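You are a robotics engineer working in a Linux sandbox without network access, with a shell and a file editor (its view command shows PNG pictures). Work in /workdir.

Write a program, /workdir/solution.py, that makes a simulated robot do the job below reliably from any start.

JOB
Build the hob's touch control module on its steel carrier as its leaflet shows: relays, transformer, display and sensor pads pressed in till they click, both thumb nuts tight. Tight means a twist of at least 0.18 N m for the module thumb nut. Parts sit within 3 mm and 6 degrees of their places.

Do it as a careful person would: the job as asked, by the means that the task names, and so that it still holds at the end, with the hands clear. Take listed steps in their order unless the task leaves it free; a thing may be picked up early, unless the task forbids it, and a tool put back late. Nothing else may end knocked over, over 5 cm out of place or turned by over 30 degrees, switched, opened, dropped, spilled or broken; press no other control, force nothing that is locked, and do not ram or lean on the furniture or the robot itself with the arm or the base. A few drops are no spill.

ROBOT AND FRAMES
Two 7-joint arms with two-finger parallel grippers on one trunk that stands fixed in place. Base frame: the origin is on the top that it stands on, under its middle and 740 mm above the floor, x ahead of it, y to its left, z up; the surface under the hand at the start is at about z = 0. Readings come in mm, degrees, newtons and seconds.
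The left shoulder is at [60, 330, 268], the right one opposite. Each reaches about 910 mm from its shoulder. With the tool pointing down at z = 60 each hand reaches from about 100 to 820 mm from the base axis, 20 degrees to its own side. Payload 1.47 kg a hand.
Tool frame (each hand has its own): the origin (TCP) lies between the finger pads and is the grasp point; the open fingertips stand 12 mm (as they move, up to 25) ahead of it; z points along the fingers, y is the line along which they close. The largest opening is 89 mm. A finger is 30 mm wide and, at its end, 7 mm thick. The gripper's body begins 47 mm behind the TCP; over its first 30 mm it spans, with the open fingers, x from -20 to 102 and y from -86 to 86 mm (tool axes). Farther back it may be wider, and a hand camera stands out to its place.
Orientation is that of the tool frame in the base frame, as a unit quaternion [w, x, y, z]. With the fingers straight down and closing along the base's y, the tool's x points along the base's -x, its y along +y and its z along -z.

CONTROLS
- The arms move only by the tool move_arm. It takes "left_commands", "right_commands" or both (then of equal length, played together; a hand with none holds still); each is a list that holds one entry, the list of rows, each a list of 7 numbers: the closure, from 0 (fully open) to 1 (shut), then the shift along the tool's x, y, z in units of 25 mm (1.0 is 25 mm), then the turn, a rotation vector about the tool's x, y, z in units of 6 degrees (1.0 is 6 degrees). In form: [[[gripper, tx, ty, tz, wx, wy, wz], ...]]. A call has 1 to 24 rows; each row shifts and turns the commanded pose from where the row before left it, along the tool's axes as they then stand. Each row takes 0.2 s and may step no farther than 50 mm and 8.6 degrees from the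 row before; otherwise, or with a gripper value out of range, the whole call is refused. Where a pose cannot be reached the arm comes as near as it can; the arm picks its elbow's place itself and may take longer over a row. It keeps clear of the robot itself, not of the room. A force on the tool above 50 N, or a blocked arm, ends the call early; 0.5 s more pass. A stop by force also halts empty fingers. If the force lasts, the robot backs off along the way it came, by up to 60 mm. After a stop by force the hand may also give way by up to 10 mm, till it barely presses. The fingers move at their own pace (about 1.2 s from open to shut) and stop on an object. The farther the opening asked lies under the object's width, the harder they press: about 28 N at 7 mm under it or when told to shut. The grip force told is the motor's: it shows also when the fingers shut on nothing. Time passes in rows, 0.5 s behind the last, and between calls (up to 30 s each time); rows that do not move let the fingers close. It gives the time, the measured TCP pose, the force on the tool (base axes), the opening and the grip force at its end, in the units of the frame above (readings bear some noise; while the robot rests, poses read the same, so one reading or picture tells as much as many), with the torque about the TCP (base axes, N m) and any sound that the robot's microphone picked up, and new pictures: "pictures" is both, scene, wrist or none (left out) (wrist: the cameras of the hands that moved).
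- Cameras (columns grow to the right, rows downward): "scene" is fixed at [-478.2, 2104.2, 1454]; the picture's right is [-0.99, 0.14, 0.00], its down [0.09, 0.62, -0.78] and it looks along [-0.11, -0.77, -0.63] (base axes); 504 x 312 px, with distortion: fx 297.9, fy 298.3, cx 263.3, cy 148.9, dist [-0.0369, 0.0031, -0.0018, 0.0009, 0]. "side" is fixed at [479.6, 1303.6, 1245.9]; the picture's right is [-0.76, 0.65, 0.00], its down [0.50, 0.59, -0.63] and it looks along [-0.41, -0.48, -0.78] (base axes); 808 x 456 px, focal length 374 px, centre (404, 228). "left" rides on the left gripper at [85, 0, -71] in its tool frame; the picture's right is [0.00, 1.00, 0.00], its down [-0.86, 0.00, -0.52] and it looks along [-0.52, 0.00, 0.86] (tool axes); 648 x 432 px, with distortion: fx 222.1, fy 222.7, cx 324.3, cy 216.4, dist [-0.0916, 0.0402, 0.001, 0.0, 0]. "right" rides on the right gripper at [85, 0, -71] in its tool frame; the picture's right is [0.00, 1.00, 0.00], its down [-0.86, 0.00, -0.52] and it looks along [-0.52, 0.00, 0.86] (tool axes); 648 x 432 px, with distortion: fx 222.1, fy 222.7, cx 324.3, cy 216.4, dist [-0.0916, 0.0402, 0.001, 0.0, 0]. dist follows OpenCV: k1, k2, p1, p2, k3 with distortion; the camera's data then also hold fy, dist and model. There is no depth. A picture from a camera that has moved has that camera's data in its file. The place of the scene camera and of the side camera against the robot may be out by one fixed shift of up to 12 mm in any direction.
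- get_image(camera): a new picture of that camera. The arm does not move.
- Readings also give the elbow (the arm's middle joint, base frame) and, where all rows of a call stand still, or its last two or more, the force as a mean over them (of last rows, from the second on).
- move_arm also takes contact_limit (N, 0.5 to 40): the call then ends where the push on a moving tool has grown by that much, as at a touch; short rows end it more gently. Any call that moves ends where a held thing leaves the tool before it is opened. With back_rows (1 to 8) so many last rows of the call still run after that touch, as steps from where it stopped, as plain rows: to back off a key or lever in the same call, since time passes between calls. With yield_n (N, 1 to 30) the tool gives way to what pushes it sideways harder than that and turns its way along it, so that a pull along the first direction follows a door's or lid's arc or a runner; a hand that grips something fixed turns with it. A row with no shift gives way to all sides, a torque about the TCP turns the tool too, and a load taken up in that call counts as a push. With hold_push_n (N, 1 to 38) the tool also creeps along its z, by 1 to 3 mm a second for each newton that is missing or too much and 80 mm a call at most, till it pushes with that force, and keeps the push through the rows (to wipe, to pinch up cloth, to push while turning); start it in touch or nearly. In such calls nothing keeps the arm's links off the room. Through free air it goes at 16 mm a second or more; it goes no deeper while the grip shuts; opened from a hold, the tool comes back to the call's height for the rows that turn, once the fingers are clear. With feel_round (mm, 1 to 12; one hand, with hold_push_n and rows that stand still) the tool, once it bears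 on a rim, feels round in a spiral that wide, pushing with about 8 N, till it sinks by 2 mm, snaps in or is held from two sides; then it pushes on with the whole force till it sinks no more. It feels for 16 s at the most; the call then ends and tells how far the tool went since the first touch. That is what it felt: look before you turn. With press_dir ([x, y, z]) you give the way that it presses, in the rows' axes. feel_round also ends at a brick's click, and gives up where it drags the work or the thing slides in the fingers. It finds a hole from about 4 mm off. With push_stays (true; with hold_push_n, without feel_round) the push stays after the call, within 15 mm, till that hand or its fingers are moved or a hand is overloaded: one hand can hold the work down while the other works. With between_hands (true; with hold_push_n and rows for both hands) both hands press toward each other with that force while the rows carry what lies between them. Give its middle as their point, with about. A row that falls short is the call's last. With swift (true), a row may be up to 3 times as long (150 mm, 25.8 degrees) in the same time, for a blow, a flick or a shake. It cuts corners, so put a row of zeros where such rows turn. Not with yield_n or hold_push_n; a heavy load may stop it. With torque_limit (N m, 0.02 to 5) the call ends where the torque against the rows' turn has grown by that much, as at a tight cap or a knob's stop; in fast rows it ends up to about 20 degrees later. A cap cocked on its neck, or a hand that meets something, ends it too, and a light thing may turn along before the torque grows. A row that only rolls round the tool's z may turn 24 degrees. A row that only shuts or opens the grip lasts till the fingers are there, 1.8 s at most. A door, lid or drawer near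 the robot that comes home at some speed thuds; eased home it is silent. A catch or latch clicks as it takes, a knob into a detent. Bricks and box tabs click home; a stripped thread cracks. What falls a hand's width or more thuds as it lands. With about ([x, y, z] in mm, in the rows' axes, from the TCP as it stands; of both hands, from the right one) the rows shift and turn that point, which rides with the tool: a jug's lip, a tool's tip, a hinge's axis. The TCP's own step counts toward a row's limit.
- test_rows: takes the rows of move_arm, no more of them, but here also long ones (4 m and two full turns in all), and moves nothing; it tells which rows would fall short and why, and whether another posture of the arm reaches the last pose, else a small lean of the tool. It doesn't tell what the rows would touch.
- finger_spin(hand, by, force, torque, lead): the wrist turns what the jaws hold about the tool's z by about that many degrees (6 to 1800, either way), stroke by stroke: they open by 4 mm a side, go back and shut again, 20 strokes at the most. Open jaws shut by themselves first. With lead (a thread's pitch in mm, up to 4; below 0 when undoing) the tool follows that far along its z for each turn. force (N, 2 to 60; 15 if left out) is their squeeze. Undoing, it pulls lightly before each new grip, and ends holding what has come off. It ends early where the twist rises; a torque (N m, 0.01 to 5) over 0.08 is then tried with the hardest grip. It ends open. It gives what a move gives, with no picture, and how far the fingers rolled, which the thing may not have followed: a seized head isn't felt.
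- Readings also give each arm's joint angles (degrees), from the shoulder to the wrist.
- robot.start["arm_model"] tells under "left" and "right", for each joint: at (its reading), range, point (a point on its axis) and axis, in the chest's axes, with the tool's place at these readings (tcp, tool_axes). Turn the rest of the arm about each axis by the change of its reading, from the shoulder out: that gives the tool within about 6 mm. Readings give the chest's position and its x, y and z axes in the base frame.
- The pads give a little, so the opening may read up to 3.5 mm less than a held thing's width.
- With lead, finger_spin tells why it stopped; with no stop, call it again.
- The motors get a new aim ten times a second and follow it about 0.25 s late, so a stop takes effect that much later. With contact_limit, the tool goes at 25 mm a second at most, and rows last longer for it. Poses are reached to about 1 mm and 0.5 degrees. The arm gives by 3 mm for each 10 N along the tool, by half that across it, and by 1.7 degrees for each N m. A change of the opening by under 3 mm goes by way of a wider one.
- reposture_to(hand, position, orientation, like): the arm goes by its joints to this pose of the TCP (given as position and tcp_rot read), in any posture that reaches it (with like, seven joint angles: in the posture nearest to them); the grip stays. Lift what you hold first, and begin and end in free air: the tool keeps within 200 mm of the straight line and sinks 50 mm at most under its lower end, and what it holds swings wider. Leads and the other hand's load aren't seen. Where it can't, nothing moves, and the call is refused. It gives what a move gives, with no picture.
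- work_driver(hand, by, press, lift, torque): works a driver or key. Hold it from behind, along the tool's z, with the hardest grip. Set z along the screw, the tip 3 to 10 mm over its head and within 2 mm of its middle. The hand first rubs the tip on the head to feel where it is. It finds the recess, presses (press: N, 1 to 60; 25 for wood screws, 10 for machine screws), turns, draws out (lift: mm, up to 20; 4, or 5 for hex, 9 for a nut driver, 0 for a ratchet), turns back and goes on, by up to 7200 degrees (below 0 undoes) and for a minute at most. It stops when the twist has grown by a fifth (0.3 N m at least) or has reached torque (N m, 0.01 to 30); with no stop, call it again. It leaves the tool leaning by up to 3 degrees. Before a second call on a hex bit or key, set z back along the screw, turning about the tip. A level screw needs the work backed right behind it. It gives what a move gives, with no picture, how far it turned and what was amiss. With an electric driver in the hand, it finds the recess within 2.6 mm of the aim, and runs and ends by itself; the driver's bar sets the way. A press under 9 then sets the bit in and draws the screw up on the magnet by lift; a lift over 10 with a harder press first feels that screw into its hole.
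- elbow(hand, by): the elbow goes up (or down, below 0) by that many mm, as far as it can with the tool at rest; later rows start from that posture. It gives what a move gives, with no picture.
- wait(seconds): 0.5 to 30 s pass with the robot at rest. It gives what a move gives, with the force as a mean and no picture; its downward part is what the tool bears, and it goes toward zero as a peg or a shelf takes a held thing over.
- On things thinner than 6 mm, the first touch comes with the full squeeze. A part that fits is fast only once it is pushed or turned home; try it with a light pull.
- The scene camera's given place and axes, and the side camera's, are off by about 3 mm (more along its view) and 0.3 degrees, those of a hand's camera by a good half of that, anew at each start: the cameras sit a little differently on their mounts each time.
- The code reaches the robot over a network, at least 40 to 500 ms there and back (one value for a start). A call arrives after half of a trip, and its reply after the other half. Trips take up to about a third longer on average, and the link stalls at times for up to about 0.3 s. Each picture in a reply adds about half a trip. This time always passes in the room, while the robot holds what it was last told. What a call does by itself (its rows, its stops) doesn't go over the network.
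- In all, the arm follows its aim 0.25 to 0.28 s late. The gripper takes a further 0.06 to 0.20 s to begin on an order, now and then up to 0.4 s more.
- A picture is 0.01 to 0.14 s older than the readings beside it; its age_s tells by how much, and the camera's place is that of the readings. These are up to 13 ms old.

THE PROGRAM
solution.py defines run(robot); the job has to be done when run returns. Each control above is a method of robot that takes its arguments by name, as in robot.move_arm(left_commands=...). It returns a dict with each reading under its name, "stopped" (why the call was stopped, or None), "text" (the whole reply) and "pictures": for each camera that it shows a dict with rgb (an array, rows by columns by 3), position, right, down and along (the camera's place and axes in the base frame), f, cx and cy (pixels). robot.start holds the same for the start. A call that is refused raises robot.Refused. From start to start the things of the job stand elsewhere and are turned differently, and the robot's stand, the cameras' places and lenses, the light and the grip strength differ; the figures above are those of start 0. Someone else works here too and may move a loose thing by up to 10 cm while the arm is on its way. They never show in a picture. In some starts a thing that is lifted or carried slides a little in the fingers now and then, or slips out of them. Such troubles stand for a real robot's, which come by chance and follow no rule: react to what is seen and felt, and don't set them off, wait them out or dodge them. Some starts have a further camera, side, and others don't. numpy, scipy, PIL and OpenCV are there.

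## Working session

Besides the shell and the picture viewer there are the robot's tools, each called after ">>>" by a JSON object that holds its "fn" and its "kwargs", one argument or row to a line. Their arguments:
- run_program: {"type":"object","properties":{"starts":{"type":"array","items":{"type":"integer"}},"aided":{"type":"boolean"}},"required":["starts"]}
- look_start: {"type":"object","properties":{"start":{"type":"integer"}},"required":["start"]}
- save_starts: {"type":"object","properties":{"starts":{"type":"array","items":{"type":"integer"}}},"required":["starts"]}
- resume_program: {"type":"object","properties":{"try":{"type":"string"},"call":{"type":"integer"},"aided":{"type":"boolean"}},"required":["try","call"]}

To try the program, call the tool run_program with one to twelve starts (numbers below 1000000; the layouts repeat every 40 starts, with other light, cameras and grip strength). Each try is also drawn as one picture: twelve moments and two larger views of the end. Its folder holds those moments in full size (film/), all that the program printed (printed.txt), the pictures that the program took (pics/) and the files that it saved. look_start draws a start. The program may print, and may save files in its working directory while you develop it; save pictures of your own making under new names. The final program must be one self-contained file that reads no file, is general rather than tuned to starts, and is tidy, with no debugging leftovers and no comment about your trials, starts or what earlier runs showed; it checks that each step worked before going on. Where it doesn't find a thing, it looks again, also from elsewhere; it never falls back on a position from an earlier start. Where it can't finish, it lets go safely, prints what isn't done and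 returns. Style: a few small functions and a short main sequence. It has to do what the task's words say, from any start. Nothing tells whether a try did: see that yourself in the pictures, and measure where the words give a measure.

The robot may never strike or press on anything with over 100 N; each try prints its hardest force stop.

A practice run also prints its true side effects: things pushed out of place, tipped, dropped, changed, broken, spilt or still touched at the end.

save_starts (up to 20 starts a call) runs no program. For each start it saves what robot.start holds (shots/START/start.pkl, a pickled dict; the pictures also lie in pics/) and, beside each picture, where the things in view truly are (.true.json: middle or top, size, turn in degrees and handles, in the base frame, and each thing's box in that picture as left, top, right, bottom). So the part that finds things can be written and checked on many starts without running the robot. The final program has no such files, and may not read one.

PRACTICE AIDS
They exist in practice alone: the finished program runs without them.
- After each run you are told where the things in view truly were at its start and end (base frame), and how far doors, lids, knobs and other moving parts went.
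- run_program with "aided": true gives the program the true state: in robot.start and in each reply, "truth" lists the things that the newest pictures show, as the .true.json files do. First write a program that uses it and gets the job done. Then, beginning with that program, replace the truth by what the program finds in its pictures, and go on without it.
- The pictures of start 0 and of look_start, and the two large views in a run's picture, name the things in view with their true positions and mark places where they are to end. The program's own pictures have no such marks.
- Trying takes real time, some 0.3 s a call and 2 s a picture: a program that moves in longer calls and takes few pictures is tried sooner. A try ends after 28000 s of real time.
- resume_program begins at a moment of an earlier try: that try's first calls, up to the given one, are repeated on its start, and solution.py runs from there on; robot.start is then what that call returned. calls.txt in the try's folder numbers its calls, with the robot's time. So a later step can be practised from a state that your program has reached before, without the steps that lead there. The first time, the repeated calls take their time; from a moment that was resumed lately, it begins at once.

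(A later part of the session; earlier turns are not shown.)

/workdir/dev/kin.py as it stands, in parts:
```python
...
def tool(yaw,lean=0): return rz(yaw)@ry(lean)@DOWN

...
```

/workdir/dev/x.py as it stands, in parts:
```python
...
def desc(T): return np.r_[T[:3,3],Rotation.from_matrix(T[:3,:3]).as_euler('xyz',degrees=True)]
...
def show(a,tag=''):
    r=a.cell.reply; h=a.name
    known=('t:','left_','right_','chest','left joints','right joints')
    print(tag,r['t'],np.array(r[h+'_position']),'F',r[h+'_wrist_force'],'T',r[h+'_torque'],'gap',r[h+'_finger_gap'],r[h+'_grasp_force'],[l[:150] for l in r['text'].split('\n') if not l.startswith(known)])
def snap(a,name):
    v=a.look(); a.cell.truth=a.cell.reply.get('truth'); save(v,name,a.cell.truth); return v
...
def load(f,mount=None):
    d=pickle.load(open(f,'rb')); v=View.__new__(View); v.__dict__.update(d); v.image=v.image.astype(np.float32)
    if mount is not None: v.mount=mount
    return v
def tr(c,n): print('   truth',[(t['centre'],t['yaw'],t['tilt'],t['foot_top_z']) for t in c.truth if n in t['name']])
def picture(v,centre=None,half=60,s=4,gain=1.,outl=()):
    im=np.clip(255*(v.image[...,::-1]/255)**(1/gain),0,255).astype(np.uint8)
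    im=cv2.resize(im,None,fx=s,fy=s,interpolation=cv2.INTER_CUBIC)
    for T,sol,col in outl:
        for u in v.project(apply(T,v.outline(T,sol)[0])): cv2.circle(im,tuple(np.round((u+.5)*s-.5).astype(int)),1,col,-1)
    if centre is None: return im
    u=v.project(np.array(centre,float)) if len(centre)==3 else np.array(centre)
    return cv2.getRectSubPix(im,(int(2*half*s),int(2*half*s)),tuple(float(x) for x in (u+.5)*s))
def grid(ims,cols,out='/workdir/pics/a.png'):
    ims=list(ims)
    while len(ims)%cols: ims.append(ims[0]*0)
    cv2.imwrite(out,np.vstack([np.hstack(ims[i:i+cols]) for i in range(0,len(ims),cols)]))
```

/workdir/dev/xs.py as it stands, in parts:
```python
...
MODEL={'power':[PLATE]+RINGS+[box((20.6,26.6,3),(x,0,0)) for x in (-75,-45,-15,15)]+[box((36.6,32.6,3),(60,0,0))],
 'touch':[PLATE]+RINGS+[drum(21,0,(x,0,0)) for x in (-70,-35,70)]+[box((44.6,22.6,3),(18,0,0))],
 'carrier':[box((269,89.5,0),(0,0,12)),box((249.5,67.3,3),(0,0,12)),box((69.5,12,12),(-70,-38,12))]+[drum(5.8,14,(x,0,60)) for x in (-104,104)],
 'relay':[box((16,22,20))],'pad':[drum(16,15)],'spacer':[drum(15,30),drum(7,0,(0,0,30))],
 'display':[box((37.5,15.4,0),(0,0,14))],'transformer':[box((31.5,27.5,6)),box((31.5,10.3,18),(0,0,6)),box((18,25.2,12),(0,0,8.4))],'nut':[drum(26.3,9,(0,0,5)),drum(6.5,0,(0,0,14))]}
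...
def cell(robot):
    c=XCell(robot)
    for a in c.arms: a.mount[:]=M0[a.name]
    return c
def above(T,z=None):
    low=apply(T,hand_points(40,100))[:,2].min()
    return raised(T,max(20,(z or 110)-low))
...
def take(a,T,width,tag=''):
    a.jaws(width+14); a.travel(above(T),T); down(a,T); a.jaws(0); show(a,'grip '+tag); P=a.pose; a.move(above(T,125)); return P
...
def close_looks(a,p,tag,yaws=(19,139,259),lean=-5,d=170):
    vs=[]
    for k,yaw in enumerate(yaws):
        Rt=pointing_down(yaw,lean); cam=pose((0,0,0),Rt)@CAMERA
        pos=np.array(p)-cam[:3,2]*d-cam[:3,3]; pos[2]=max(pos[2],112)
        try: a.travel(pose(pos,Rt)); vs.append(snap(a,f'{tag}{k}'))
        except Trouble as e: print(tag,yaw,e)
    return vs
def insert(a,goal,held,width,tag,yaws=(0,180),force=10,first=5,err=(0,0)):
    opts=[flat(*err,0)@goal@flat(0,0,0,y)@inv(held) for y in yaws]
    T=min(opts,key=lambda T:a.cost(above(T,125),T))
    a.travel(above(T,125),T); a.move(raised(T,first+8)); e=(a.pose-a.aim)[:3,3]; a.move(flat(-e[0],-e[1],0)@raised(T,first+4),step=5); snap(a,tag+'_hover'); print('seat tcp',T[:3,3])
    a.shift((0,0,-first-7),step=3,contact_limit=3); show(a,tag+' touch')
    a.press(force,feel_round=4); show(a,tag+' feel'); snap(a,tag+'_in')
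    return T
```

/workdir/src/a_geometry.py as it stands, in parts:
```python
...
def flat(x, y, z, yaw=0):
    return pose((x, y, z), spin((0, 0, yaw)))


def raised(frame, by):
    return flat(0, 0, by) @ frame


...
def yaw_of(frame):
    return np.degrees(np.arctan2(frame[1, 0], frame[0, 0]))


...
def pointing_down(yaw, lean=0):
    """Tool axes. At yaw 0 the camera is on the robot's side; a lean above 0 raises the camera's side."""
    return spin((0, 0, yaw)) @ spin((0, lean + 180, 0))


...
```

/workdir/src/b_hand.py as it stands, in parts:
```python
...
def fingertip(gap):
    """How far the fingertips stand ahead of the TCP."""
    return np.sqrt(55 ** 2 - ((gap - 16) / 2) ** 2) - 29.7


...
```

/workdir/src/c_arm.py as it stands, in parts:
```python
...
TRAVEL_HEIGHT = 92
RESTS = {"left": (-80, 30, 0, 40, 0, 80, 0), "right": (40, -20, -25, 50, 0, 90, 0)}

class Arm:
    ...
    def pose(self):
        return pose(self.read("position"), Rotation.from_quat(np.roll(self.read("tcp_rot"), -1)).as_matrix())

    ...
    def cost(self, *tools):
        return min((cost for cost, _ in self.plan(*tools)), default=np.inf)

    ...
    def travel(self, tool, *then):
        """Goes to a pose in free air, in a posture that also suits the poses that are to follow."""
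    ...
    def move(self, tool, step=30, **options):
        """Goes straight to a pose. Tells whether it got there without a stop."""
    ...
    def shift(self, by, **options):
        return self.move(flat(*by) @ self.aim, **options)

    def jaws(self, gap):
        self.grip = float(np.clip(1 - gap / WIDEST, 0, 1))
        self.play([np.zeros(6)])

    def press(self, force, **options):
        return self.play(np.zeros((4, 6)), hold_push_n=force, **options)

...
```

```bash
cd /workdir; cat dev/x.py dev/xs.py dev/alltruth.py; cat solution.py
```

```text
"""experiment support on top of the real core"""
import sys,pickle,glob,os,time
for _f in sorted(glob.glob('/workdir/src/[a-z]_*.py')):
    exec(compile(open(_f).read(),_f,'exec'),globals())
np.set_printoptions(precision=2,suppress=True,linewidth=160)
def desc(T): return np.r_[T[:3,3],Rotation.from_matrix(T[:3,:3]).as_euler('xyz',degrees=True)]
class XCell:
    def __init__(s,robot,wall=-490,front=528):
        s.robot=robot; s.reply=robot.start; s.room=Room(wall,front)
        if 'arm_model' not in robot.start:
            st=pickle.load(open('/workdir/shots/0/start.pkl','rb')); robot.start['arm_model']=st['arm_model']; robot.start['chest position']=st['chest position']
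        s.arms=[Arm(s,'left'),Arm(s,'right')]; s.left,s.right=s.arms
        for a in s.arms: a.grip=0. if a.gap>85 else (1. if a.read('grasp_force')>3 else 1-a.gap/89)
def show(a,tag=''):
    r=a.cell.reply; h=a.name
    known=('t:','left_','right_','chest','left joints','right joints')
    print(tag,r['t'],np.array(r[h+'_position']),'F',r[h+'_wrist_force'],'T',r[h+'_torque'],'gap',r[h+'_finger_gap'],r[h+'_grasp_force'],[l[:150] for l in r['text'].split('\n') if not l.startswith(known)])
def snap(a,name):
    v=a.look(); a.cell.truth=a.cell.reply.get('truth'); save(v,name,a.cell.truth); return v
def save(v,name,truth=None):
    d=dict(v.__dict__); d['image']=v.image.astype(np.uint8); d['truth']=truth; pickle.dump(d,open(f'{name}.pk','wb'))
def load(f,mount=None):
    d=pickle.load(open(f,'rb')); v=View.__new__(View); v.__dict__.update(d); v.image=v.image.astype(np.float32)
    if mount is not None: v.mount=mount
    return v
def tr(c,n): print('   truth',[(t['centre'],t['yaw'],t['tilt'],t['foot_top_z']) for t in c.truth if n in t['name']])
def picture(v,centre=None,half=60,s=4,gain=1.,outl=()):
    im=np.clip(255*(v.image[...,::-1]/255)**(1/gain),0,255).astype(np.uint8)
    im=cv2.resize(im,None,fx=s,fy=s,interpolation=cv2.INTER_CUBIC)
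    for T,sol,col in outl:
        for u in v.project(apply(T,v.outline(T,sol)[0])): cv2.circle(im,tuple(np.round((u+.5)*s-.5).astype(int)),1,col,-1)
    if centre is None: return im
    u=v.project(np.array(centre,float)) if len(centre)==3 else np.array(centre)
    return cv2.getRectSubPix(im,(int(2*half*s),int(2*half*s)),tuple(float(x) for x in (u+.5)*s))
def grid(ims,cols,out='/workdir/pics/a.png'):
    ims=list(ims)
    while len(ims)%cols: ims.append(ims[0]*0)
    cv2.imwrite(out,np.vstack([np.hstack(ims[i:i+cols]) for i in range(0,len(ims),cols)]))
from x import *
RINGS=[drum(15,0,(x,0,0)) for x in (-104,104)]
PLATE=box((240,56,4),(0,0,-4))
MODEL={'power':[PLATE]+RINGS+[box((20.6,26.6,3),(x,0,0)) for x in (-75,-45,-15,15)]+[box((36.6,32.6,3),(60,0,0))],
 'touch':[PLATE]+RINGS+[drum(21,0,(x,0,0)) for x in (-70,-35,70)]+[box((44.6,22.6,3),(18,0,0))],
 'carrier':[box((269,89.5,0),(0,0,12)),box((249.5,67.3,3),(0,0,12)),box((69.5,12,12),(-70,-38,12))]+[drum(5.8,14,(x,0,60)) for x in (-104,104)],
 'relay':[box((16,22,20))],'pad':[drum(16,15)],'spacer':[drum(15,30),drum(7,0,(0,0,30))],
 'display':[box((37.5,15.4,0),(0,0,14))],'transformer':[box((31.5,27.5,6)),box((31.5,10.3,18),(0,0,6)),box((18,25.2,12),(0,0,8.4))],'nut':[drum(26.3,9,(0,0,5)),drum(6.5,0,(0,0,14))]}
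M0=pickle.load(open('/workdir/runs/010_start0/state.pkl','rb'))[0]
M0['left']=np.array([0,0,1.,0,0,0])
def cell(robot):
    c=XCell(robot)
    for a in c.arms: a.mount[:]=M0[a.name]
    return c
def above(T,z=None):
    low=apply(T,hand_points(40,100))[:,2].min()
    return raised(T,max(20,(z or 110)-low))
def down(a,T):
    a.move(raised(T,12)); e=(a.pose-a.aim)[:3,3]; 
    a.move(flat(-e[0],-e[1],0)@T,step=6,contact_limit=6)
def take(a,T,width,tag=''):
    a.jaws(width+14); a.travel(above(T),T); down(a,T); a.jaws(0); show(a,'grip '+tag); P=a.pose; a.move(above(T,125)); return P
def put(a,T,width,tag=''):
    a.travel(above(T,125),T); a.move(raised(T,10)); a.move(raised(T,-4),step=4,contact_limit=2); show(a,'put '+tag); a.jaws(width+14); a.move(above(T))
def close_looks(a,p,tag,yaws=(19,139,259),lean=-5,d=170):
    vs=[]
    for k,yaw in enumerate(yaws):
        Rt=pointing_down(yaw,lean); cam=pose((0,0,0),Rt)@CAMERA
        pos=np.array(p)-cam[:3,2]*d-cam[:3,3]; pos[2]=max(pos[2],112)
        try: a.travel(pose(pos,Rt)); vs.append(snap(a,f'{tag}{k}'))
        except Trouble as e: print(tag,yaw,e)
    return vs
def insert(a,goal,held,width,tag,yaws=(0,180),force=10,first=5,err=(0,0)):
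    opts=[flat(*err,0)@goal@flat(0,0,0,y)@inv(held) for y in yaws]
    T=min(opts,key=lambda T:a.cost(above(T,125),T))
    a.travel(above(T,125),T); a.move(raised(T,first+8)); e=(a.pose-a.aim)[:3,3]; a.move(flat(-e[0],-e[1],0)@raised(T,first+4),step=5); snap(a,tag+'_hover'); print('seat tcp',T[:3,3])
    a.shift((0,0,-first-7),step=3,contact_limit=3); show(a,tag+' touch')
    a.press(force,feel_round=4); show(a,tag+' feel'); snap(a,tag+'_in')
    return T
import json,glob,pickle,sys
def truth(s):
    out=[]
    for f in sorted(glob.glob(f'/workdir/shots/{s}/pics/*.true.json')):
        for t in json.load(open(f))['things']:
            if not any(o['name']==t['name'] and o['centre']==t['centre'] for o in out): out.append(t)
    return out
if __name__=='__main__':
    from collections import defaultdict
    by=defaultdict(list)
    for s in range(40):
        T=truth(s)
        for t in T: by[t['name']].append((s,t))
    for n,l in by.items():
        print(n,len(l),l[0][1]['size'])
        if n in sys.argv[1:]:
            for s,t in l: print('  ',s,t['centre'],t['yaw'],t['tilt'],t['foot_top_z'],t['size'])
import sys; sys.path.insert(0,'/workdir/dev')
from xs import *
def run(robot):
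    c=cell(robot); L,R=c.arms
    C=flat(363.3,108,0,164.2)
    a=R
    g=pose((0,0,10+fingertip(26)),pointing_down(0)); take(a,flat(376.3,-21,0,90)@g,26,'nut'); put(a,flat(365,-220,9,180)@g,26)
    vs=close_looks(a,(365,-220,16),'nut',(90,180,270)); T,q=fit(vs,flat(365,-220,9,180),MODEL['nut'],(4,4,1,.1,.1,.1),reaches=(6,4,2,1.5)); print(desc(T),q); T[2,3]=9
    g=pose((0,0,5+fingertip(26)),pointing_down(0)); P=take(a,T@g,26,'nut'); held=inv(P)@T; v=snap(a,'nut_held')
    T2,q=fit([v],v.tool@held,MODEL['nut'],(2,2,.5,.1,.1,.1)); print(desc(held),desc(inv(v.tool)@T2),q); held[:2,3]=(inv(v.tool)@T2)[:2,3]
    G=min((C@flat(104,0,74,y)@inv(held) for y in range(0,360,30)),key=lambda t:a.cost(t))
    a.travel(raised(G,40),G); a.move(raised(G,8)); e=(a.pose-a.aim)[:3,3]; a.move(flat(-e[0],-e[1],0)@raised(G,5),step=5); snap(a,'nut_hover'); print('top tcp',G[:3,3]); tr(c,'nut')
    a.shift((0,0,-12),step=3,contact_limit=3); show(a,'touch'); snap(a,'nut_touch'); tr(c,'nut')
    a.press(5,feel_round=3); show(a,'feel'); snap(a,'nut_feel'); tr(c,'nut'); tr(c,'carrier'); print(a.joints)
    t=time.time()
    c.reply=robot.finger_spin(hand=a.name,by=720,force=15,torque=0.25,lead=1.0); show(a,'spin'); print(time.time()-t,a.joints); a.aim=a.pose; a.grip=1-a.gap/89; snap(a,'nut_spin'); tr(c,'nut'); tr(c,'carrier')
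```

View /workdir/start0/pics/000_side.png

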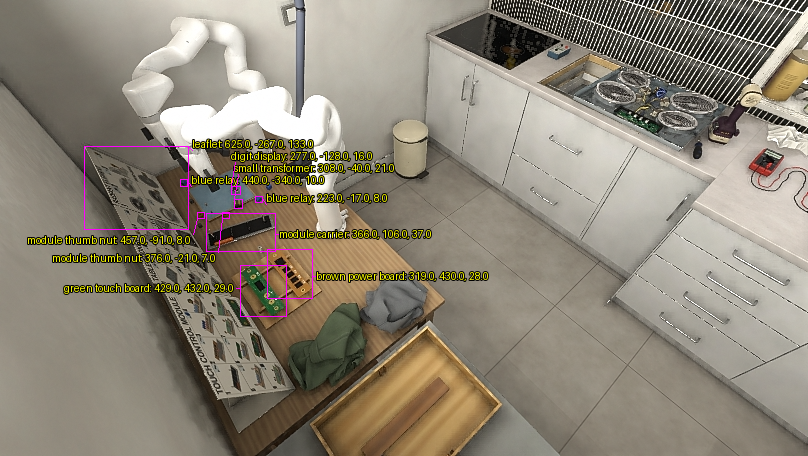

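```bash
cd /workdir; tail -8 runs/024_start0/calls.txt | cut -c1-200; cat runs/024_start0/printed.txt | cut -c1-400; ls runs/024_start0 shots/0 shots/0/pics
```

```text
234 445.0 s move_arm
235 445.8 s move_arm
236 447.8 s move_arm
237 448.6 s move_arm
238 466.0 s move_arm
239 466.8 s move_arm
240 517.8 s finger_spin
241 518.6 s move_arm
grip nut 407.4 [375.8 -20.1  35.8] F [0.6, 0.2, 1.3] T [0.04, 0.03, -0.02] gap 25.3 28.6 []
put  415.5 [ 365.4 -219.4   44.9] F [0.2, 0.7, 0.6] T [-0.01, -0.01, 0.0] gap 25.3 28.0 ["stopped in row 5 (right hand): the force on the tool changed by as much as was asked; the commanded pose now lies on the row's line, as far along as t"]
[ 366.9  -219.53   10.      0.      0.    180.  ] 0.8666666666666667
grip nut 436.3 [ 366.9 -218.5   37.9] F [-0.2, -0.3, 0.3] T [-0.03, -0.05, -0.02] gap 25.0 27.9 []
[   0.      0.98   28.9   179.89   -0.   -180.  ] [  -1.01    0.02   28.05  179.9    -0.03 -180.  ] 1.0
top tcp [263.9  137.08 102.9 ]
   truth [([457.0, -91.0, 8.0], 168.0, 12, [-2.0, 18.0]), ([264.0, 137.0, 88.0], 150.0, 0, [81.0, 95.0])]
touch 447.8 [263.8 136.   97.3] F [0.3, -0.2, -1.2] T [0.01, 0.04, -0.02] gap 25.0 28.0 []
   truth [([457.0, -91.0, 8.0], 168.0, 12, [-2.0, 18.0]), ([264.0, 136.0, 75.0], 151.0, 0, [68.0, 82.0])]
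feel 466.0 [261.9 133.4  94.3] F [10.1, 0.8, 3.8] T [0.07, -0.01, 0.01] gap 24.1 27.8 ['the right tool went since the first touch: [-1.5, -3.0, -0.3]']
   truth [([457.0, -91.0, 8.0], 168.0, 12, [-2.0, 18.0]), ([262.0, 133.0, 73.0], 153.0, 0, [66.0, 80.0])]
   truth [([362.0, 106.0, 37.0], 165.0, 0, [0.0, 74.0])]
[ 65.1  16.4   1.6 120.   -1.5  42.7  26.7]
spin 517.8 [261.6 132.7  92.4] F [1.0, 0.4, -0.7] T [0.02, -0.01, -0.02] gap 37.1 0.1 ['fingers rolled: 720.0', 'strokes: 6']
102.9294261932373 [ 69.6  16.8  -3.3 119.7   1.4  43.1  24.8]
   truth [([457.0, -91.0, 8.0], 168.0, 12, [-2.0, 18.0]), ([262.0, 133.0, 71.0], 153.0, 0, [64.0, 78.0])]
   truth [([362.0, 106.0, 37.0], 165.0, 0, [0.0, 74.0])]
runs/024_start0:
calls.txt
film
film.png
nut0.pk
nut1.pk
nut2.pk
nut_feel.pk
nut_held.pk
nut_hover.pk
nut_spin.pk
nut_touch.pk
pics
printed.txt
solution.py

shots/0:
pics
start.pkl

shots/0/pics:
000_left.json
000_left.png
000_left.true.json
000_right.json
000_right.png
000_right.true.json
000_scene.json
000_scene.png
000_scene.true.json
000_side.json
000_side.png
000_side.true.json
```

```bash
cd /workdir; sed -i 's/"right": (40, -20, -25, 50, 0, 90, 0)/"right": (80, -5, -70, 50, 0, 90, 0)/' src/c_arm.py
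cat > solution.py <<'E'
import sys; sys.path.insert(0,'/workdir/dev')
from xs import *
def run(robot):
    c=cell(robot); L,R=c.arms
    a=R
    t=time.time()
    c.reply=robot.finger_spin(hand=a.name,by=1800,force=15,torque=0.25,lead=1.0); show(a,'spin'); print(time.time()-t,a.joints); print(c.reply['text'][:1500]); print([k for k in c.reply])
    a.aim=a.pose; a.grip=1-a.gap/89; snap(a,'nut_spin'); tr(c,'nut'); tr(c,'carrier')
    t=time.time()
    c.reply=robot.finger_spin(hand=a.name,by=360,force=15,torque=0.25,lead=1.0); show(a,'spin'); print(time.time()-t,a.joints); print(c.reply['text'][:1500])
    a.aim=a.pose; a.grip=1-a.gap/89; snap(a,'nut_spin2'); tr(c,'nut'); tr(c,'carrier')
E
```

```text
(no output)
```

>>> {"fn": "resume_program", "kwargs": {
  "try": "024_start0",
  "call": 241,
  "aided": true
}}

```text
start 0: the program ran to its end; ended at 604 s after 4 calls; force stops 0; side effects: none; picture: runs/025_start0/film.png
truly, at the start (base frame, mm): module carrier middle [366.0, 106.0, 37.0], turned 164.0 degrees; brown power board middle [319.0, 430.0, 28.0], turned -89.0 degrees; green touch board middle [429.0, 432.0, 29.0], turned -89.0 degrees; white spacer middle [347.0, 254.0, 15.0], turned 169.0 degrees; white spacer middle [302.0, -295.0, 15.0], turned 32.0 degrees; blue relay middle [179.0, -171.0, 10.0], turned -115.0 degrees; blue relay middle [440.0, -340.0, 10.0], turned -56.0 degrees; blue relay middle [223.0, -17.0, 8.0], turned -161.0 degrees; small transformer middle [308.0, -40.0, 21.0], turned 69.0 degrees; digit display middle [277.0, -128.0, 16.0], turned -79.0 degrees; sensor pad middle [188.0, 4.0, 8.0], turned -71.0 degrees; sensor pad middle [459.0, -202.0, 8.0], turned -55.0 degrees; sensor pad middle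 [485.0, -36.0, 8.0], turned 101.0 degrees; module thumb nut middle [457.0, -91.0, 8.0], turned 168.0 degrees; module thumb nut middle [376.0, -21.0, 7.0], turned 13.0 degrees; leaflet middle [625.0, -267.0, 133.0], turned -90.0 degrees
truly, at the end (base frame, mm): module carrier middle [363.0, 108.0, 37.0], turned 164.0 degrees; brown power board middle [364.0, 108.0, 28.0], turned 164.0 degrees; green touch board middle [363.0, 107.0, 62.0], turned 164.0 degrees; blue relay middle [179.0, -171.0, 10.0], turned -115.0 degrees; blue relay middle [150.0, -53.0, 10.0], turned -71.0 degrees; small transformer middle [306.0, 124.0, 39.0], turned 164.0 degrees; digit display middle [277.0, -128.0, 16.0], turned -79.0 degrees; sensor pad middle [188.0, 4.0, 8.0], turned -71.0 degrees; sensor pad middle [459.0, -202.0, 8.0], turned -55.0 degrees; module thumb nut middle [457.0, -91.0, 8.0], turned 168.0 degrees; module thumb nut middle [263.0, 136.0, 67.0], turned -156.0 degrees; kit board with a blue mat middle [334.0, -160.0, 11.0], turned -90.0 degrees; ribbed kit board middle [379.0, 431.0, 12.0], turned -89.0 degrees; leaflet middle [625.0, 160.0, 133.0], turned -90.0 degrees
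0.166, 0.74, 0.621, 0.199]
left_wrist_force: [0.1, 0.6, -0.3]
left_mean force: [-0.07, 0.04, 0.1]
left_torque: [0.0, -0.01, -0.01]
left_finger_gap: 69.8
left_grasp_force: 0.0
left_joint angles: [-79.3, 29.8, -1.7, 40.4, 1.3, 79.7, -0.5]
left_elbow: [97.1, 517.2, 495.2]
right_position: [262.6, 134.9, 89.9]
right_tcp_rot: [-0.012, 0.714, -0.7, -0.003]
right_wrist_force: [-0.5, -0.6, 0.3]
right_mean force: [0.06, -0.04, 0.01]
right_torque: [0.01, -0.05, -0.01]
right_finger_gap: 36.9
right_grasp_force: 0.1
right_joint angles: [62.5, 16.9, 4.1, 120.3, -2.0, 41.4, 156.8]
right_elbow: [119.4, -209.5, 535.6]
chest position: [-0.1, -0.0, 267.9]
chest axes: [[1.0, 0.0, 0.0], [0.0, 1.0, 0.0], [0.0, 0.0, 1.0]]
fingers rolled: 1030.0
strokes: 7
['stopped', 'text', 't', 'left_position', 'left_tcp_rot', 'left_wrist_force', 'left_mean force', 'left_torque', 'left_finger_gap', 'left_grasp_force', 'left_joint angles', 'left_elbow', 'right_position', 'right_tcp_rot', 'right_wrist_force', 'right_mean force', 'right_torque', 'right_finger_gap', 'right_grasp_force', 'right_joint angles', 'right_elbow', 'chest position', 'chest axes', 'fingers rolled', 'strokes', 'truth', 'pictures']
   truth [([457.0, -91.0, 8.0], 168.0, 12, [-2.0, 18.0]), ([263.0, 136.0, 68.0], -156.0, 0, [61.0, 75.0])]
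   truth [([363.0, 108.0, 37.0], 164.0, 0, [0.0, 74.0])]
spin 603.1 [262.4 135.5  88.5] F [-1.2, -1.2, 0.3] T [0.0, 0.02, -0.02] gap 36.9 0.1 ['fingers rolled: 360.0', 'strokes: 3']
51.95412588119507 [ 62.3  17.2   4.5 120.1  -2.6  41.4 157.1]
t: 603.1
left_position: [177.7, 996.4, 509.7]
left_tcp_rot: [-0.166, 0.74, 0.621, 0.199]
left_wrist_force: [0.7, 0.2, -0.2]
left_mean force: [-0.02, -0.1, 0.12]
left_torque: [0.02, -0.03, -0.02]
left_finger_gap: 69.8
left_grasp_force: 0.2
left_joint angles: [-79.2, 29.8, -1.7, 40.4, 1.3, 79.7, -0.5]
left_elbow: [97.1, 517.2, 495.2]
right_position: [262.4, 135.5, 88.5]
right_tcp_rot: [-0.013, 0.716, -0.698, -0.001]
right_wrist_force: [-1.2, -1.2, 0.3]
right_mean force: [0.02, 0.08, -0.04]
right_torque: [0.0, 0.02, -0.02]
right_finger_gap: 36.9
right_grasp_force: 0.1
right_joint angles: [62.3, 17.2, 4.5, 120.1, -2.6, 41.4, 157.1]
right_elbow: [119.4, -205.4, 532.5]
chest position: [-0.1, -0.0, 267.9]
chest axes: [[1.0, 0.0, 0.0], [0.0, 1.0, 0.0], [0.0, 0.0, 1.0]]
fingers rolled: 360.0
strokes: 3
   truth [([457.0, -91.0, 8.0], 168.0, 12, [-2.0, 18.0]), ([263.0, 136.0, 67.0], -156.0, 0, [60.0, 74.0])]
   truth [([363.0, 108.0, 37.0], 164.0, 0, [0.0, 74.0])]
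```

```bash
cd /workdir; head -12 runs/025_start0/printed.txt | cut -c1-600; cat runs/025_start0/calls.txt | tail -5
```

```text
spin 573.8 [262.6 134.9  89.9] F [-0.5, -0.6, 0.3] T [0.01, -0.05, -0.01] gap 36.9 0.1 ['fingers rolled: 1030.0', 'strokes: 7']
120.27399158477783 [ 62.5  16.9   4.1 120.3  -2.   41.4 156.8]
t: 573.8
left_position: [177.8, 996.4, 509.7]
left_tcp_rot: [-0.166, 0.74, 0.621, 0.199]
left_wrist_force: [0.1, 0.6, -0.3]
left_mean force: [-0.07, 0.04, 0.1]
left_torque: [0.0, -0.01, -0.01]
left_finger_gap: 69.8
left_grasp_force: 0.0
left_joint angles: [-79.3, 29.8, -1.7, 40.4, 1.3, 79.7, -0.5]
left_elbow: [97.1, 517.2, 495.2]
241 508.9 s move_arm
242 573.8 s finger_spin
243 574.7 s move_arm
244 603.1 s finger_spin
245 604.0 s move_arm
```

```bash
cd /workdir; cat > solution.py <<'E'
import sys; sys.path.insert(0,'/workdir/dev')
from xs import *
def run(robot):
    c=cell(robot); L,R=c.arms
    a=R
    for k in range(3):
        t=time.time()
        c.reply=robot.finger_spin(hand=a.name,by=720,force=15,torque=0.25,lead=1.0); show(a,'spin'); print(time.time()-t,a.joints,c.reply['stopped'],[k for k in c.reply if not k.startswith(('left','right'))])
        a.aim=a.pose; a.grip=1-a.gap/89; snap(a,f'nut_spin{k}'); tr(c,'nut'); tr(c,'carrier')
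        if k==0: continue
    a.shift((0,0,50))
    C=flat(363.3,108,0,164.2)
    # display
    vs=close_looks(a,(277,-128,16),'disp',(90,180,270)); T,q=fit(vs,flat(277,-128,9,-79),MODEL['display'],(4,4,1,.1,.1,4),reaches=(6,4,2,1.5)); print(desc(T),q); T[2,3]=9
    g=min((pose((0,0,3+fingertip(18)),pointing_down(y)) for y in (0,180)),key=lambda g:a.cost(T@g))
    P=take(a,T@g,18,'disp'); held=inv(P)@T; v=snap(a,'disp_held')
    insert(a,C@flat(18,0,60),held,18,'disp'); tr(c,'display'); tr(c,'carrier'); a.jaws(32); a.shift((0,0,40)); snap(a,'disp_done'); tr(c,'display')
    for k,(p,x) in enumerate((((188,4),-70),((459,-202),-35),((485,-36),70))):
        vs=close_looks(a,(*p,8),f'pad{k}_',(90,180,270)); T,q=fit(vs,flat(*p,0,0),MODEL['pad'],(4,4,1,.1,.1,.1),reaches=(6,4,2,1.5)); print(desc(T),q); T[2,3]=0
        g=min((pose((0,0,4+fingertip(16)),pointing_down(y)) for y in range(0,360,30)),key=lambda g:a.cost(T@g))
        P=take(a,T@g,16,'pad'); held=inv(P)@T; v=snap(a,f'pad{k}_held')
        y0=yaw_of(g)
        insert(a,C@flat(x,0,60),inv(pose((0,0,0),pointing_down(0)))@flat(*(pose((0,0,0),pointing_down(0))@held)[:3,3]),16,f'pad{k}',first=9,err=(k*1.2,0)); tr(c,'pad'); tr(c,'carrier'); a.jaws(30); a.shift((0,0,40)); snap(a,f'pad{k}_done'); tr(c,'pad')
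E
```

```text
(no output)
```

>>> {"fn": "resume_program", "kwargs": {
  "try": "025_start0",
  "call": 245,
  "aided": true
}}

```text
start 0: the program ran to its end; ended at 843 s after 99 calls; force stops 0; side effects: none; picture: runs/026_start0/film.png
truly, at the start (base frame, mm): module carrier middle [366.0, 106.0, 37.0], turned 164.0 degrees; brown power board middle [319.0, 430.0, 28.0], turned -89.0 degrees; green touch board middle [429.0, 432.0, 29.0], turned -89.0 degrees; white spacer middle [347.0, 254.0, 15.0], turned 169.0 degrees; white spacer middle [302.0, -295.0, 15.0], turned 32.0 degrees; blue relay middle [179.0, -171.0, 10.0], turned -115.0 degrees; blue relay middle [440.0, -340.0, 10.0], turned -56.0 degrees; blue relay middle [223.0, -17.0, 8.0], turned -161.0 degrees; small transformer middle [308.0, -40.0, 21.0], turned 69.0 degrees; digit display middle [277.0, -128.0, 16.0], turned -79.0 degrees; sensor pad middle [188.0, 4.0, 8.0], turned -71.0 degrees; sensor pad middle [459.0, -202.0, 8.0], turned -55.0 degrees; sensor pad middle [485.0, -36.0, 8.0], turned 101.0 degrees; module thumb nut middle [457.0, -91.0, 8.0], turned 168.0 degrees; module thumb nut middle [376.0, -21.0, 7.0], turned 13.0 degrees; leaflet middle [625.0, -267.0, 133.0], turned -90.0 degrees
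truly, at the end (base frame, mm): module carrier middle [363.0, 108.0, 37.0], turned 164.0 degrees; brown power board middle [364.0, 108.0, 28.0], turned 164.0 degrees; green touch board middle [363.0, 108.0, 62.0], turned 164.0 degrees; blue relay middle [179.0, -171.0, 10.0], turned -115.0 degrees; blue relay middle [150.0, -53.0, 10.0], turned -71.0 degrees; digit display middle [346.0, 112.0, 68.0], turned -15.0 degrees; sensor pad middle [190.0, -53.0, 8.0], turned -47.0 degrees; sensor pad middle [397.0, 98.0, 69.0], turned -45.0 degrees; sensor pad middle [304.0, 132.0, 67.0], turned 86.0 degrees; module thumb nut middle [457.0, -91.0, 8.0], turned 168.0 degrees; module thumb nut middle [263.0, 136.0, 67.0], turned 113.0 degrees; leaflet middle [625.0, 160.0, 133.0], turned -90.0 degrees; kit board with a blue mat middle [334.0, -160.0, 11.0], turned -90.0 degrees; ribbed kit board middle [379.0, 431.0, 12.0], turned -89.0 degrees
 0.1 21.8 ['the right tool went since the first touch: [-5.2, 1.9, 0.1]']
   truth [([190.0, -53.0, 8.0], -47.0, 0, [0.0, 15.0]), ([485.0, -36.0, 8.0], 101.0, 0, [0.0, 15.0])]
   truth [([363.0, 108.0, 37.0], 164.0, 0, [0.0, 74.0])]
   truth [([190.0, -53.0, 8.0], -47.0, 0, [0.0, 15.0]), ([459.0, -202.0, 8.0], -55.0, 0, [0.0, 15.0]), ([485.0, -36.0, 8.0], 101.0, 0, [0.0, 15.0])]
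[ 459.02 -201.6     0.54   -0.01    0.02   -0.  ] 0.9523809523809523
grip pad 777.1 [ 459.4 -202.1   34.4] F [-0.2, 0.1, 2.1] T [0.01, -0.01, 0.02] gap 16.0 28.4 []
seat tcp [398.74  98.01  94.4 ]
pad1 touch 786.2 [399.7  99.3 100.9] F [-0.1, 0.0, 0.6] T [-0.01, 0.01, 0.01] gap 16.0 28.0 ["stopped in row 4 (right hand): the force on the tool changed by as much as was asked; the commanded pose now lies on the row's line, as far along as t"]
pad1 feel 793.5 [395.7  99.1  95.5] F [0.5, -1.6, 1.5] T [-0.05, -0.01, 0.0] gap 16.0 28.1 ['the right tool went since the first touch: [-4.2, -0.8, -5.6]', 'stopped in row 4 (right hand): it sank and bears again, or is held from two sides; the commanded pose is now the measured one']
   truth [([396.0, 99.0, 69.0], -43.0, 11, [59.0, 78.0]), ([485.0, -36.0, 8.0], 101.0, 0, [0.0, 15.0])]
   truth [([363.0, 108.0, 37.0], 164.0, 0, [0.0, 74.0])]
   truth [([190.0, -53.0, 8.0], -47.0, 0, [0.0, 15.0]), ([397.0, 98.0, 69.0], -45.0, 0, [61.0, 76.0]), ([485.0, -36.0, 8.0], 101.0, 0, [0.0, 15.0])]
[484.85 -36.43   0.6    0.     0.    -0.  ] 0.9166666666666666
grip pad 820.2 [484.1 -35.8  30.1] F [-0.2, 0.2, 0.6] T [-0.01, -0.02, -0.02] gap 15.9 27.7 []
seat tcp [297.74 127.88  90.1 ]
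pad2 touch 829.5 [298.4 129.1  96.8] F [-0.3, -0.1, 0.0] T [-0.03, 0.03, -0.01] gap 15.9 27.8 ["stopped in row 4 (right hand): the force on the tool changed by as much as was asked; the commanded pose now lies on the row's line, as far along as t"]
pad2 feel 838.2 [302.8 132.   91.6] F [0.2, 0.1, 1.7] T [-0.04, 0.0, 0.02] gap 15.7 27.6 ['the right tool went since the first touch: [4.5, 2.9, -5.3]', 'stopped in row 4 (right hand): it sank and bears again, or is held from two sides; the commanded pose is now the measured one']
   truth [([190.0, -53.0, 8.0], -47.0, 0, [0.0, 15.0]), ([397.0, 98.0, 69.0], -45.0, 0, [61.0, 76.0]), ([304.0, 132.0, 70.0], 86.0, 1, [62.0, 77.0])]
   truth [([363.0, 108.0, 37.0], 164.0, 0, [0.0, 74.0])]
   truth [([190.0, -53.0, 8.0], -47.0, 0, [0.0, 15.0]), ([397.0, 98.0, 69.0], -45.0, 0, [61.0, 76.0]), ([304.0, 132.0, 67.0], 86.0, 0, [60.0, 75.0])]
```

```bash
cd /workdir; head -32 runs/026_start0/printed.txt | cut -c1-500
```

```text
spin 627.5 [262.3 135.5  88.4] F [-0.5, -0.6, 0.3] T [0.01, -0.05, -0.01] gap 36.9 0.1 ['fingers rolled: 63.0', 'strokes: 3', 'stopped: the twist at the wrist rose to the torque asked for']
33.51816201210022 [ 49.4  18.2  18.  119.8  -9.5  42.1  67.6] the twist at the wrist rose to the torque asked for ['stopped', 'text', 't', 'chest position', 'chest axes', 'fingers rolled', 'strokes', 'truth', 'pictures']
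   truth [([457.0, -91.0, 8.0], 168.0, 12, [-2.0, 18.0]), ([263.0, 136.0, 67.0], 118.0, 0, [60.0, 74.0])]
   truth [([363.0, 108.0, 37.0], 164.0, 0, [0.0, 74.0])]
spin 640.6 [262.6 135.6  88.3] F [-0.7, 0.0, 0.8] T [0.03, 0.01, -0.01] gap 36.9 0.0 ['fingers rolled: 1.0', 'strokes: 2', 'stopped: the twist at the wrist rose to the torque asked for']
17.08958601951599 [ 49.8  18.3  17.7 119.4  -9.6  42.6  69.7] the twist at the wrist rose to the torque asked for ['stopped', 'text', 't', 'chest position', 'chest axes', 'fingers rolled', 'strokes', 'truth', 'pictures']
   truth [([457.0, -91.0, 8.0], 168.0, 12, [-2.0, 18.0]), ([263.0, 136.0, 67.0], 115.0, 0, [60.0, 74.0])]
   truth [([363.0, 108.0, 37.0], 164.0, 0, [0.0, 74.0])]
spin 653.8 [262.7 135.7  88.2] F [0.4, -0.4, 0.8] T [0.02, 0.02, 0.01] gap 36.9 0.1 ['fingers rolled: 1.0', 'strokes: 2', 'stopped: the twist at the wrist rose to the torque asked for']
17.622437715530396 [ 50.3  18.4  17.3 119.2  -9.6  42.9  72.1] the twist at the wrist rose to the torque asked for ['stopped', 'text', 't', 'chest position', 'chest axes', 'fingers rolled', 'strokes', 'truth', 'pictures']
   truth [([457.0, -91.0, 8.0], 168.0, 12, [-2.0, 18.0]), ([263.0, 136.0, 67.0], 113.0, 0, [60.0, 74.0])]
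   truth [([363.0, 108.0, 37.0], 164.0, 0, [0.0, 74.0])]
[ 277.09 -127.82   10.53    0.02    0.02  -79.09] 1.0
grip disp 672.6 [ 277.6 -125.8   37.3] F [0.6, -1.3, 0.2] T [0.0, 0.03, 0.02] gap 18.0 27.1 []
seat tcp [344.4  114.28  88.3 ]
disp touch 682.1 [344.7 112.7  89.2] F [0.2, 0.0, 1.3] T [0.01, -0.02, 0.04] gap 18.0 27.6 ["stopped in row 5 (right hand): the force on the tool changed by as much as was asked; the commanded pose now lies on the row's line, as far along as t"]
disp feel 699.4 [344.3 112.8  89.1] F [-5.2, -1.4, 9.3] T [-0.02, 0.11, 0.0] gap 18.0 28.3 ['the right tool went since the first touch: [-0.3, 0.0, 0.0]']
   truth [([346.0, 112.0, 68.0], -15.0, 0, [61.0, 75.0])]
   truth [([363.0, 108.0, 37.0], 164.0, 0, [0.0, 74.0])]
   truth [([346.0, 112.0, 68.0], -15.0, 0, [61.0, 75.0])]
[188.63   4.03   0.46   0.01   0.    -0.  ] 0.9534883720930233
grip pad 725.5 [187.4   3.1  29.3] F [0.4, -0.3, -0.8] T [0.01, 0.0, 0.0] gap 0.1 22.9 []
seat tcp [430.06  90.43  89.3 ]
pad0 touch 735.9 [430.8  90.4  91.2] F [-0.7, 0.2, 0.5] T [-0.01, -0.02, 0.02] gap 0.1 22.5 ["stopped in row 6 (right hand): the force on the tool changed by as much as was asked; the commanded pose now lies on the row's line, as far along as t"]
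pad0 feel 753.2 [425.8  92.9  91.2] F [2.6, -2.1, 9.1] T [-0.12, -0.11, -0.02] gap 0.1 21.8 ['the right tool went since the first touch: [-5.2, 1.9, 0.1]']
   truth [([190.0, -53.0, 8.0], -47.0, 0, [0.0, 15.0]), ([485.0, -36.0, 8.0], 101.0, 0, [0.0, 15.0])]
   truth [([363.0, 108.0, 37.0], 164.0, 0, [0.0, 74.0])]
   truth [([190.0, -53.0, 8.0], -47.0, 0, [0.0, 15.0]), ([459.0, -202.0, 8.0], -55.0, 0, [0.0, 15.0]), ([485.0, -36.0, 8.0], 101.0, 0, [0.0, 15.0])]
[ 459.02 -201.6     0.54   -0.01    0.02   -0.  ] 0.9523809523809523
grip pad 777.1 [ 459.4 -202.1   34.4] F [-0.2, 0.1, 2.1] T [0.01, -0.01, 0.02] gap 16.0 28.4 []
seat tcp [398.74  98.01  94.4 ]
pad1 touch 786.2 [399.7  99.3 100.9] F [-0.1, 0.0, 0.6] T [-0.01, 0.01, 0.01] gap 16.0 28.0 ["stopped in row 4 (right hand): the force on the tool changed by as much as was asked; the commanded pose now lies on the row's line, as far along as t"]
```

```bash
cd /workdir; cat > /tmp/v.py <<'E'
import sys; sys.path.insert(0,'/workdir/dev')
from xs import *
R='/workdir/runs/026_start0/'
ims=[]
for n,c in (('disp_hover',(345,112,65)),('disp_in',(345,112,65)),('disp_done',(345,112,65)),('pad1_hover',(397,98,65)),('pad1_in',(397,98,65)),('pad1_done',(397,98,65)),('pad2_hover',(296,127,65)),('pad2_in',(296,127,65)),('pad2_done',(296,127,65))):
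    v=load(R+n+'.pk'); ims.append(picture(v,c,60,4))
grid(ims,3)
E
python /tmp/v.py
```

```text
(no output)
```

View /workdir/pics/a.png

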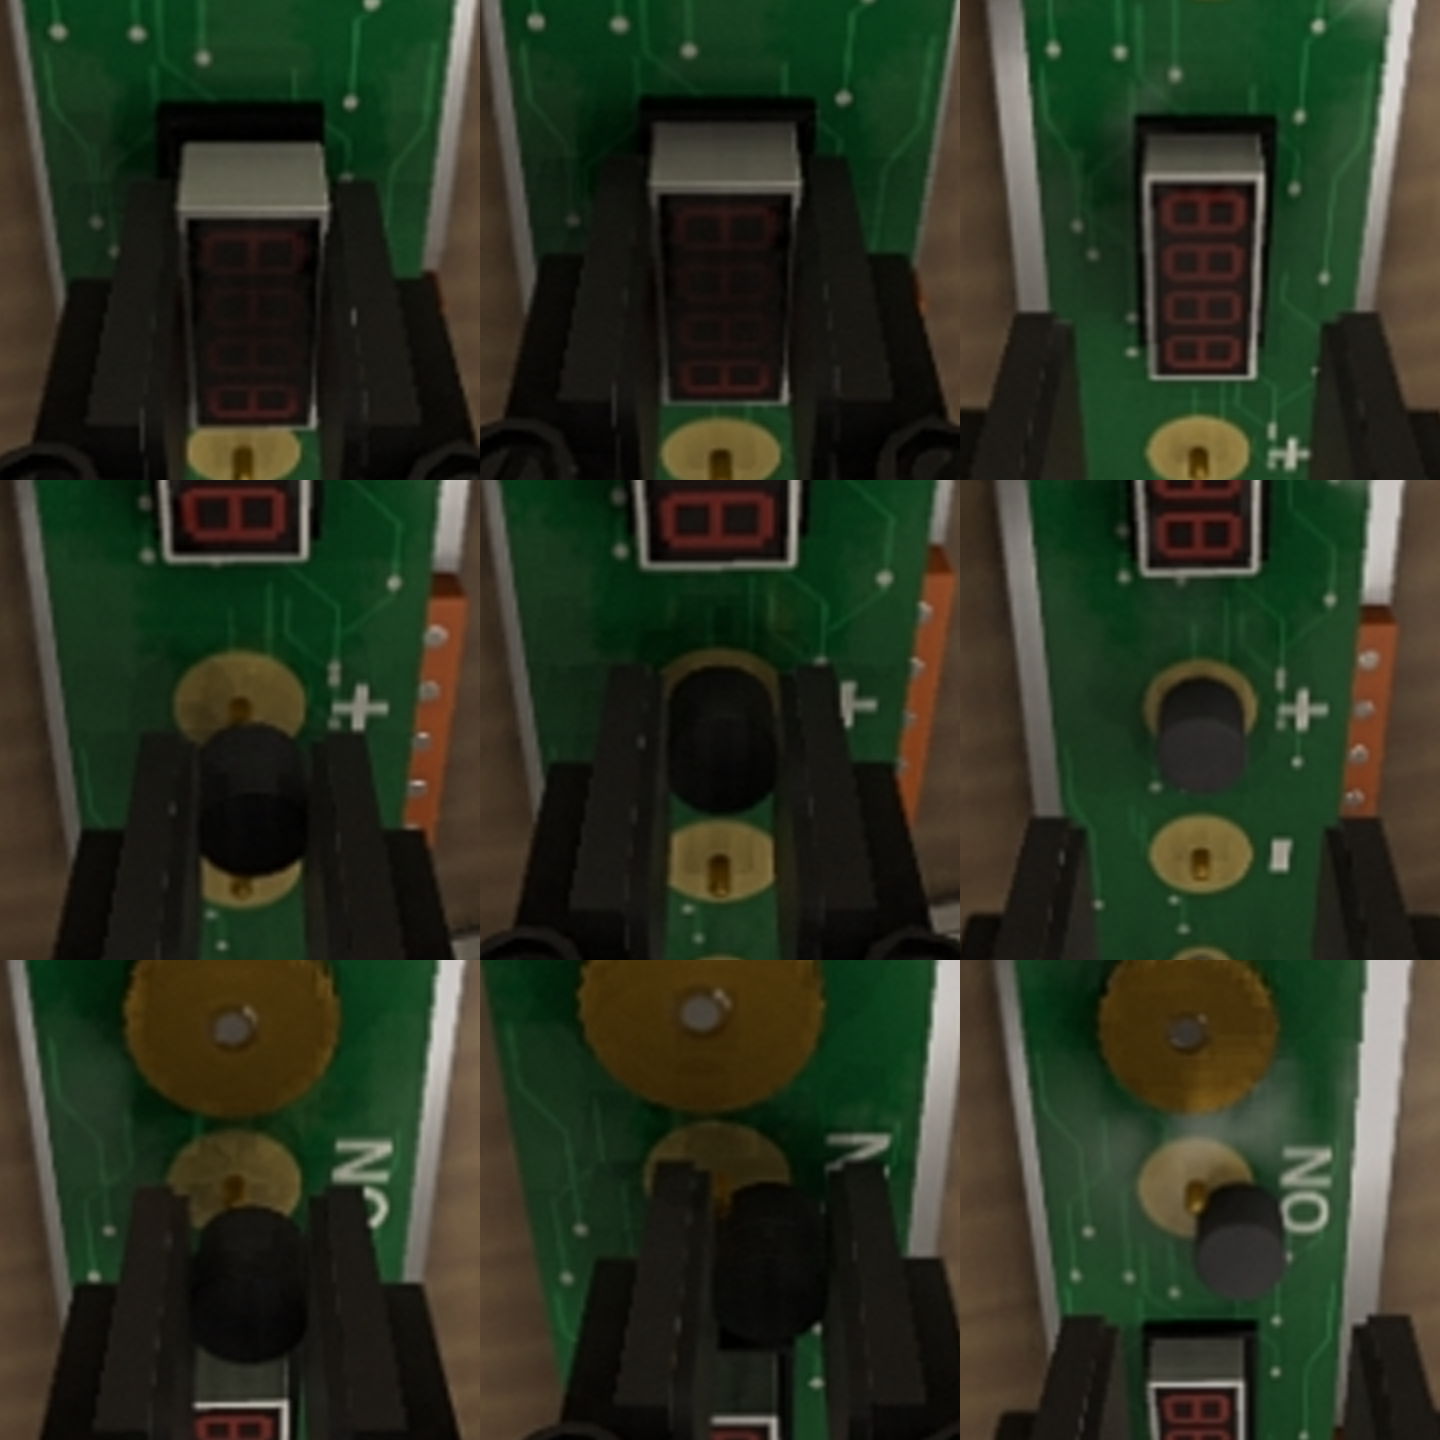

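```bash
cd /workdir
cat > solution.py <<'E'
import sys; sys.path.insert(0,'/workdir/dev')
from xs import *
def ins(a,goal,held,tag,first,err=(0,0),yaws=(0,180)):
    opts=[flat(*err,0)@goal@flat(0,0,0,y)@inv(held) for y in yaws]
    T=min(opts,key=lambda T:a.cost(above(T,125),T))
    a.travel(above(T,125),T); a.move(raised(T,first+8)); e=(a.pose-a.aim)[:3,3]; a.move(flat(-e[0],-e[1],0)@raised(T,first+4),step=5); snap(a,tag+'_hover'); print('seat tcp',T[:3,3],a.pose[:3,3])
    a.shift((0,0,-first-7),step=3,contact_limit=3); show(a,tag+' touch'); snap(a,tag+'_touch'); tr(a.cell,tag[:3])
    for f in (6,9,12,15,19,24):
        r=a.press(f); show(a,f'{tag} press {f}')
        if 'snap' in r['text']: break
    snap(a,tag+'_in'); tr(a.cell,tag[:3])
def run(robot):
    c=cell(robot); L,R=c.arms
    a=R
    a.shift((0,0,50))
    C=flat(363.3,108,0,164.2)
    T=flat(277.09,-127.82,9,-79.09)
    g=min((pose((0,0,3+fingertip(18)),pointing_down(y)) for y in (0,180)),key=lambda g:a.cost(T@g))
    P=take(a,T@g,18,'disp'); held=inv(P)@T; v=snap(a,'disp_held')
    ins(a,C@flat(18,0,60),held,'disp',5); a.jaws(32); a.shift((0,0,40)); snap(a,'disp_done'); tr(c,'display')
    vs=close_looks(a,(363,108,60),'green',(0,90,180),d=200); G,q=fit(vs,C@flat(0,0,60),MODEL['touch'],(2,2,1,.1,.1,1)); print(desc(G),q); G[2,3]=60
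    for k,(p,x) in enumerate((((485,-36),70),((459,-202),-35),((188,4),-70))):
        vs=close_looks(a,(*p,8),f'pad{k}_',(90,180,270))
        p=min((t['centre'][:2] for t in c.truth if 'pad' in t['name']),key=lambda q:norm(np.subtract(q,p)))
        T,q=fit(vs,flat(*p,0,0),MODEL['pad'],(4,4,1,.1,.1,.1),reaches=(6,4,2,1.5)); print(desc(T),q); T[2,3]=0
        g=min((pose((0,0,2+fingertip(16)),pointing_down(y)) for y in range(0,360,30)),key=lambda g:a.cost(T@g))
        P=take(a,T@g,16,'pad'); held=inv(P)@T; v=snap(a,f'pad{k}_held')
        if a.gap<5: continue
        T2,q=fit([v],v.tool@held,MODEL['pad'],(2,2,.1,.1,.1,.1)); print(desc(held),desc(inv(v.tool)@T2),q); held[1,3]=0
        ins(a,G@flat(x,0,0),inv(pose((0,0,0),pointing_down(0)))@flat(*(pose((0,0,0),pointing_down(0))@held)[:3,3]),f'pad{k}',9,err=(k*.7,0),yaws=(90,270)); a.jaws(30); a.shift((0,0,40)); snap(a,f'pad{k}_done'); tr(c,'pad')
E
```

```text
(no output)
```

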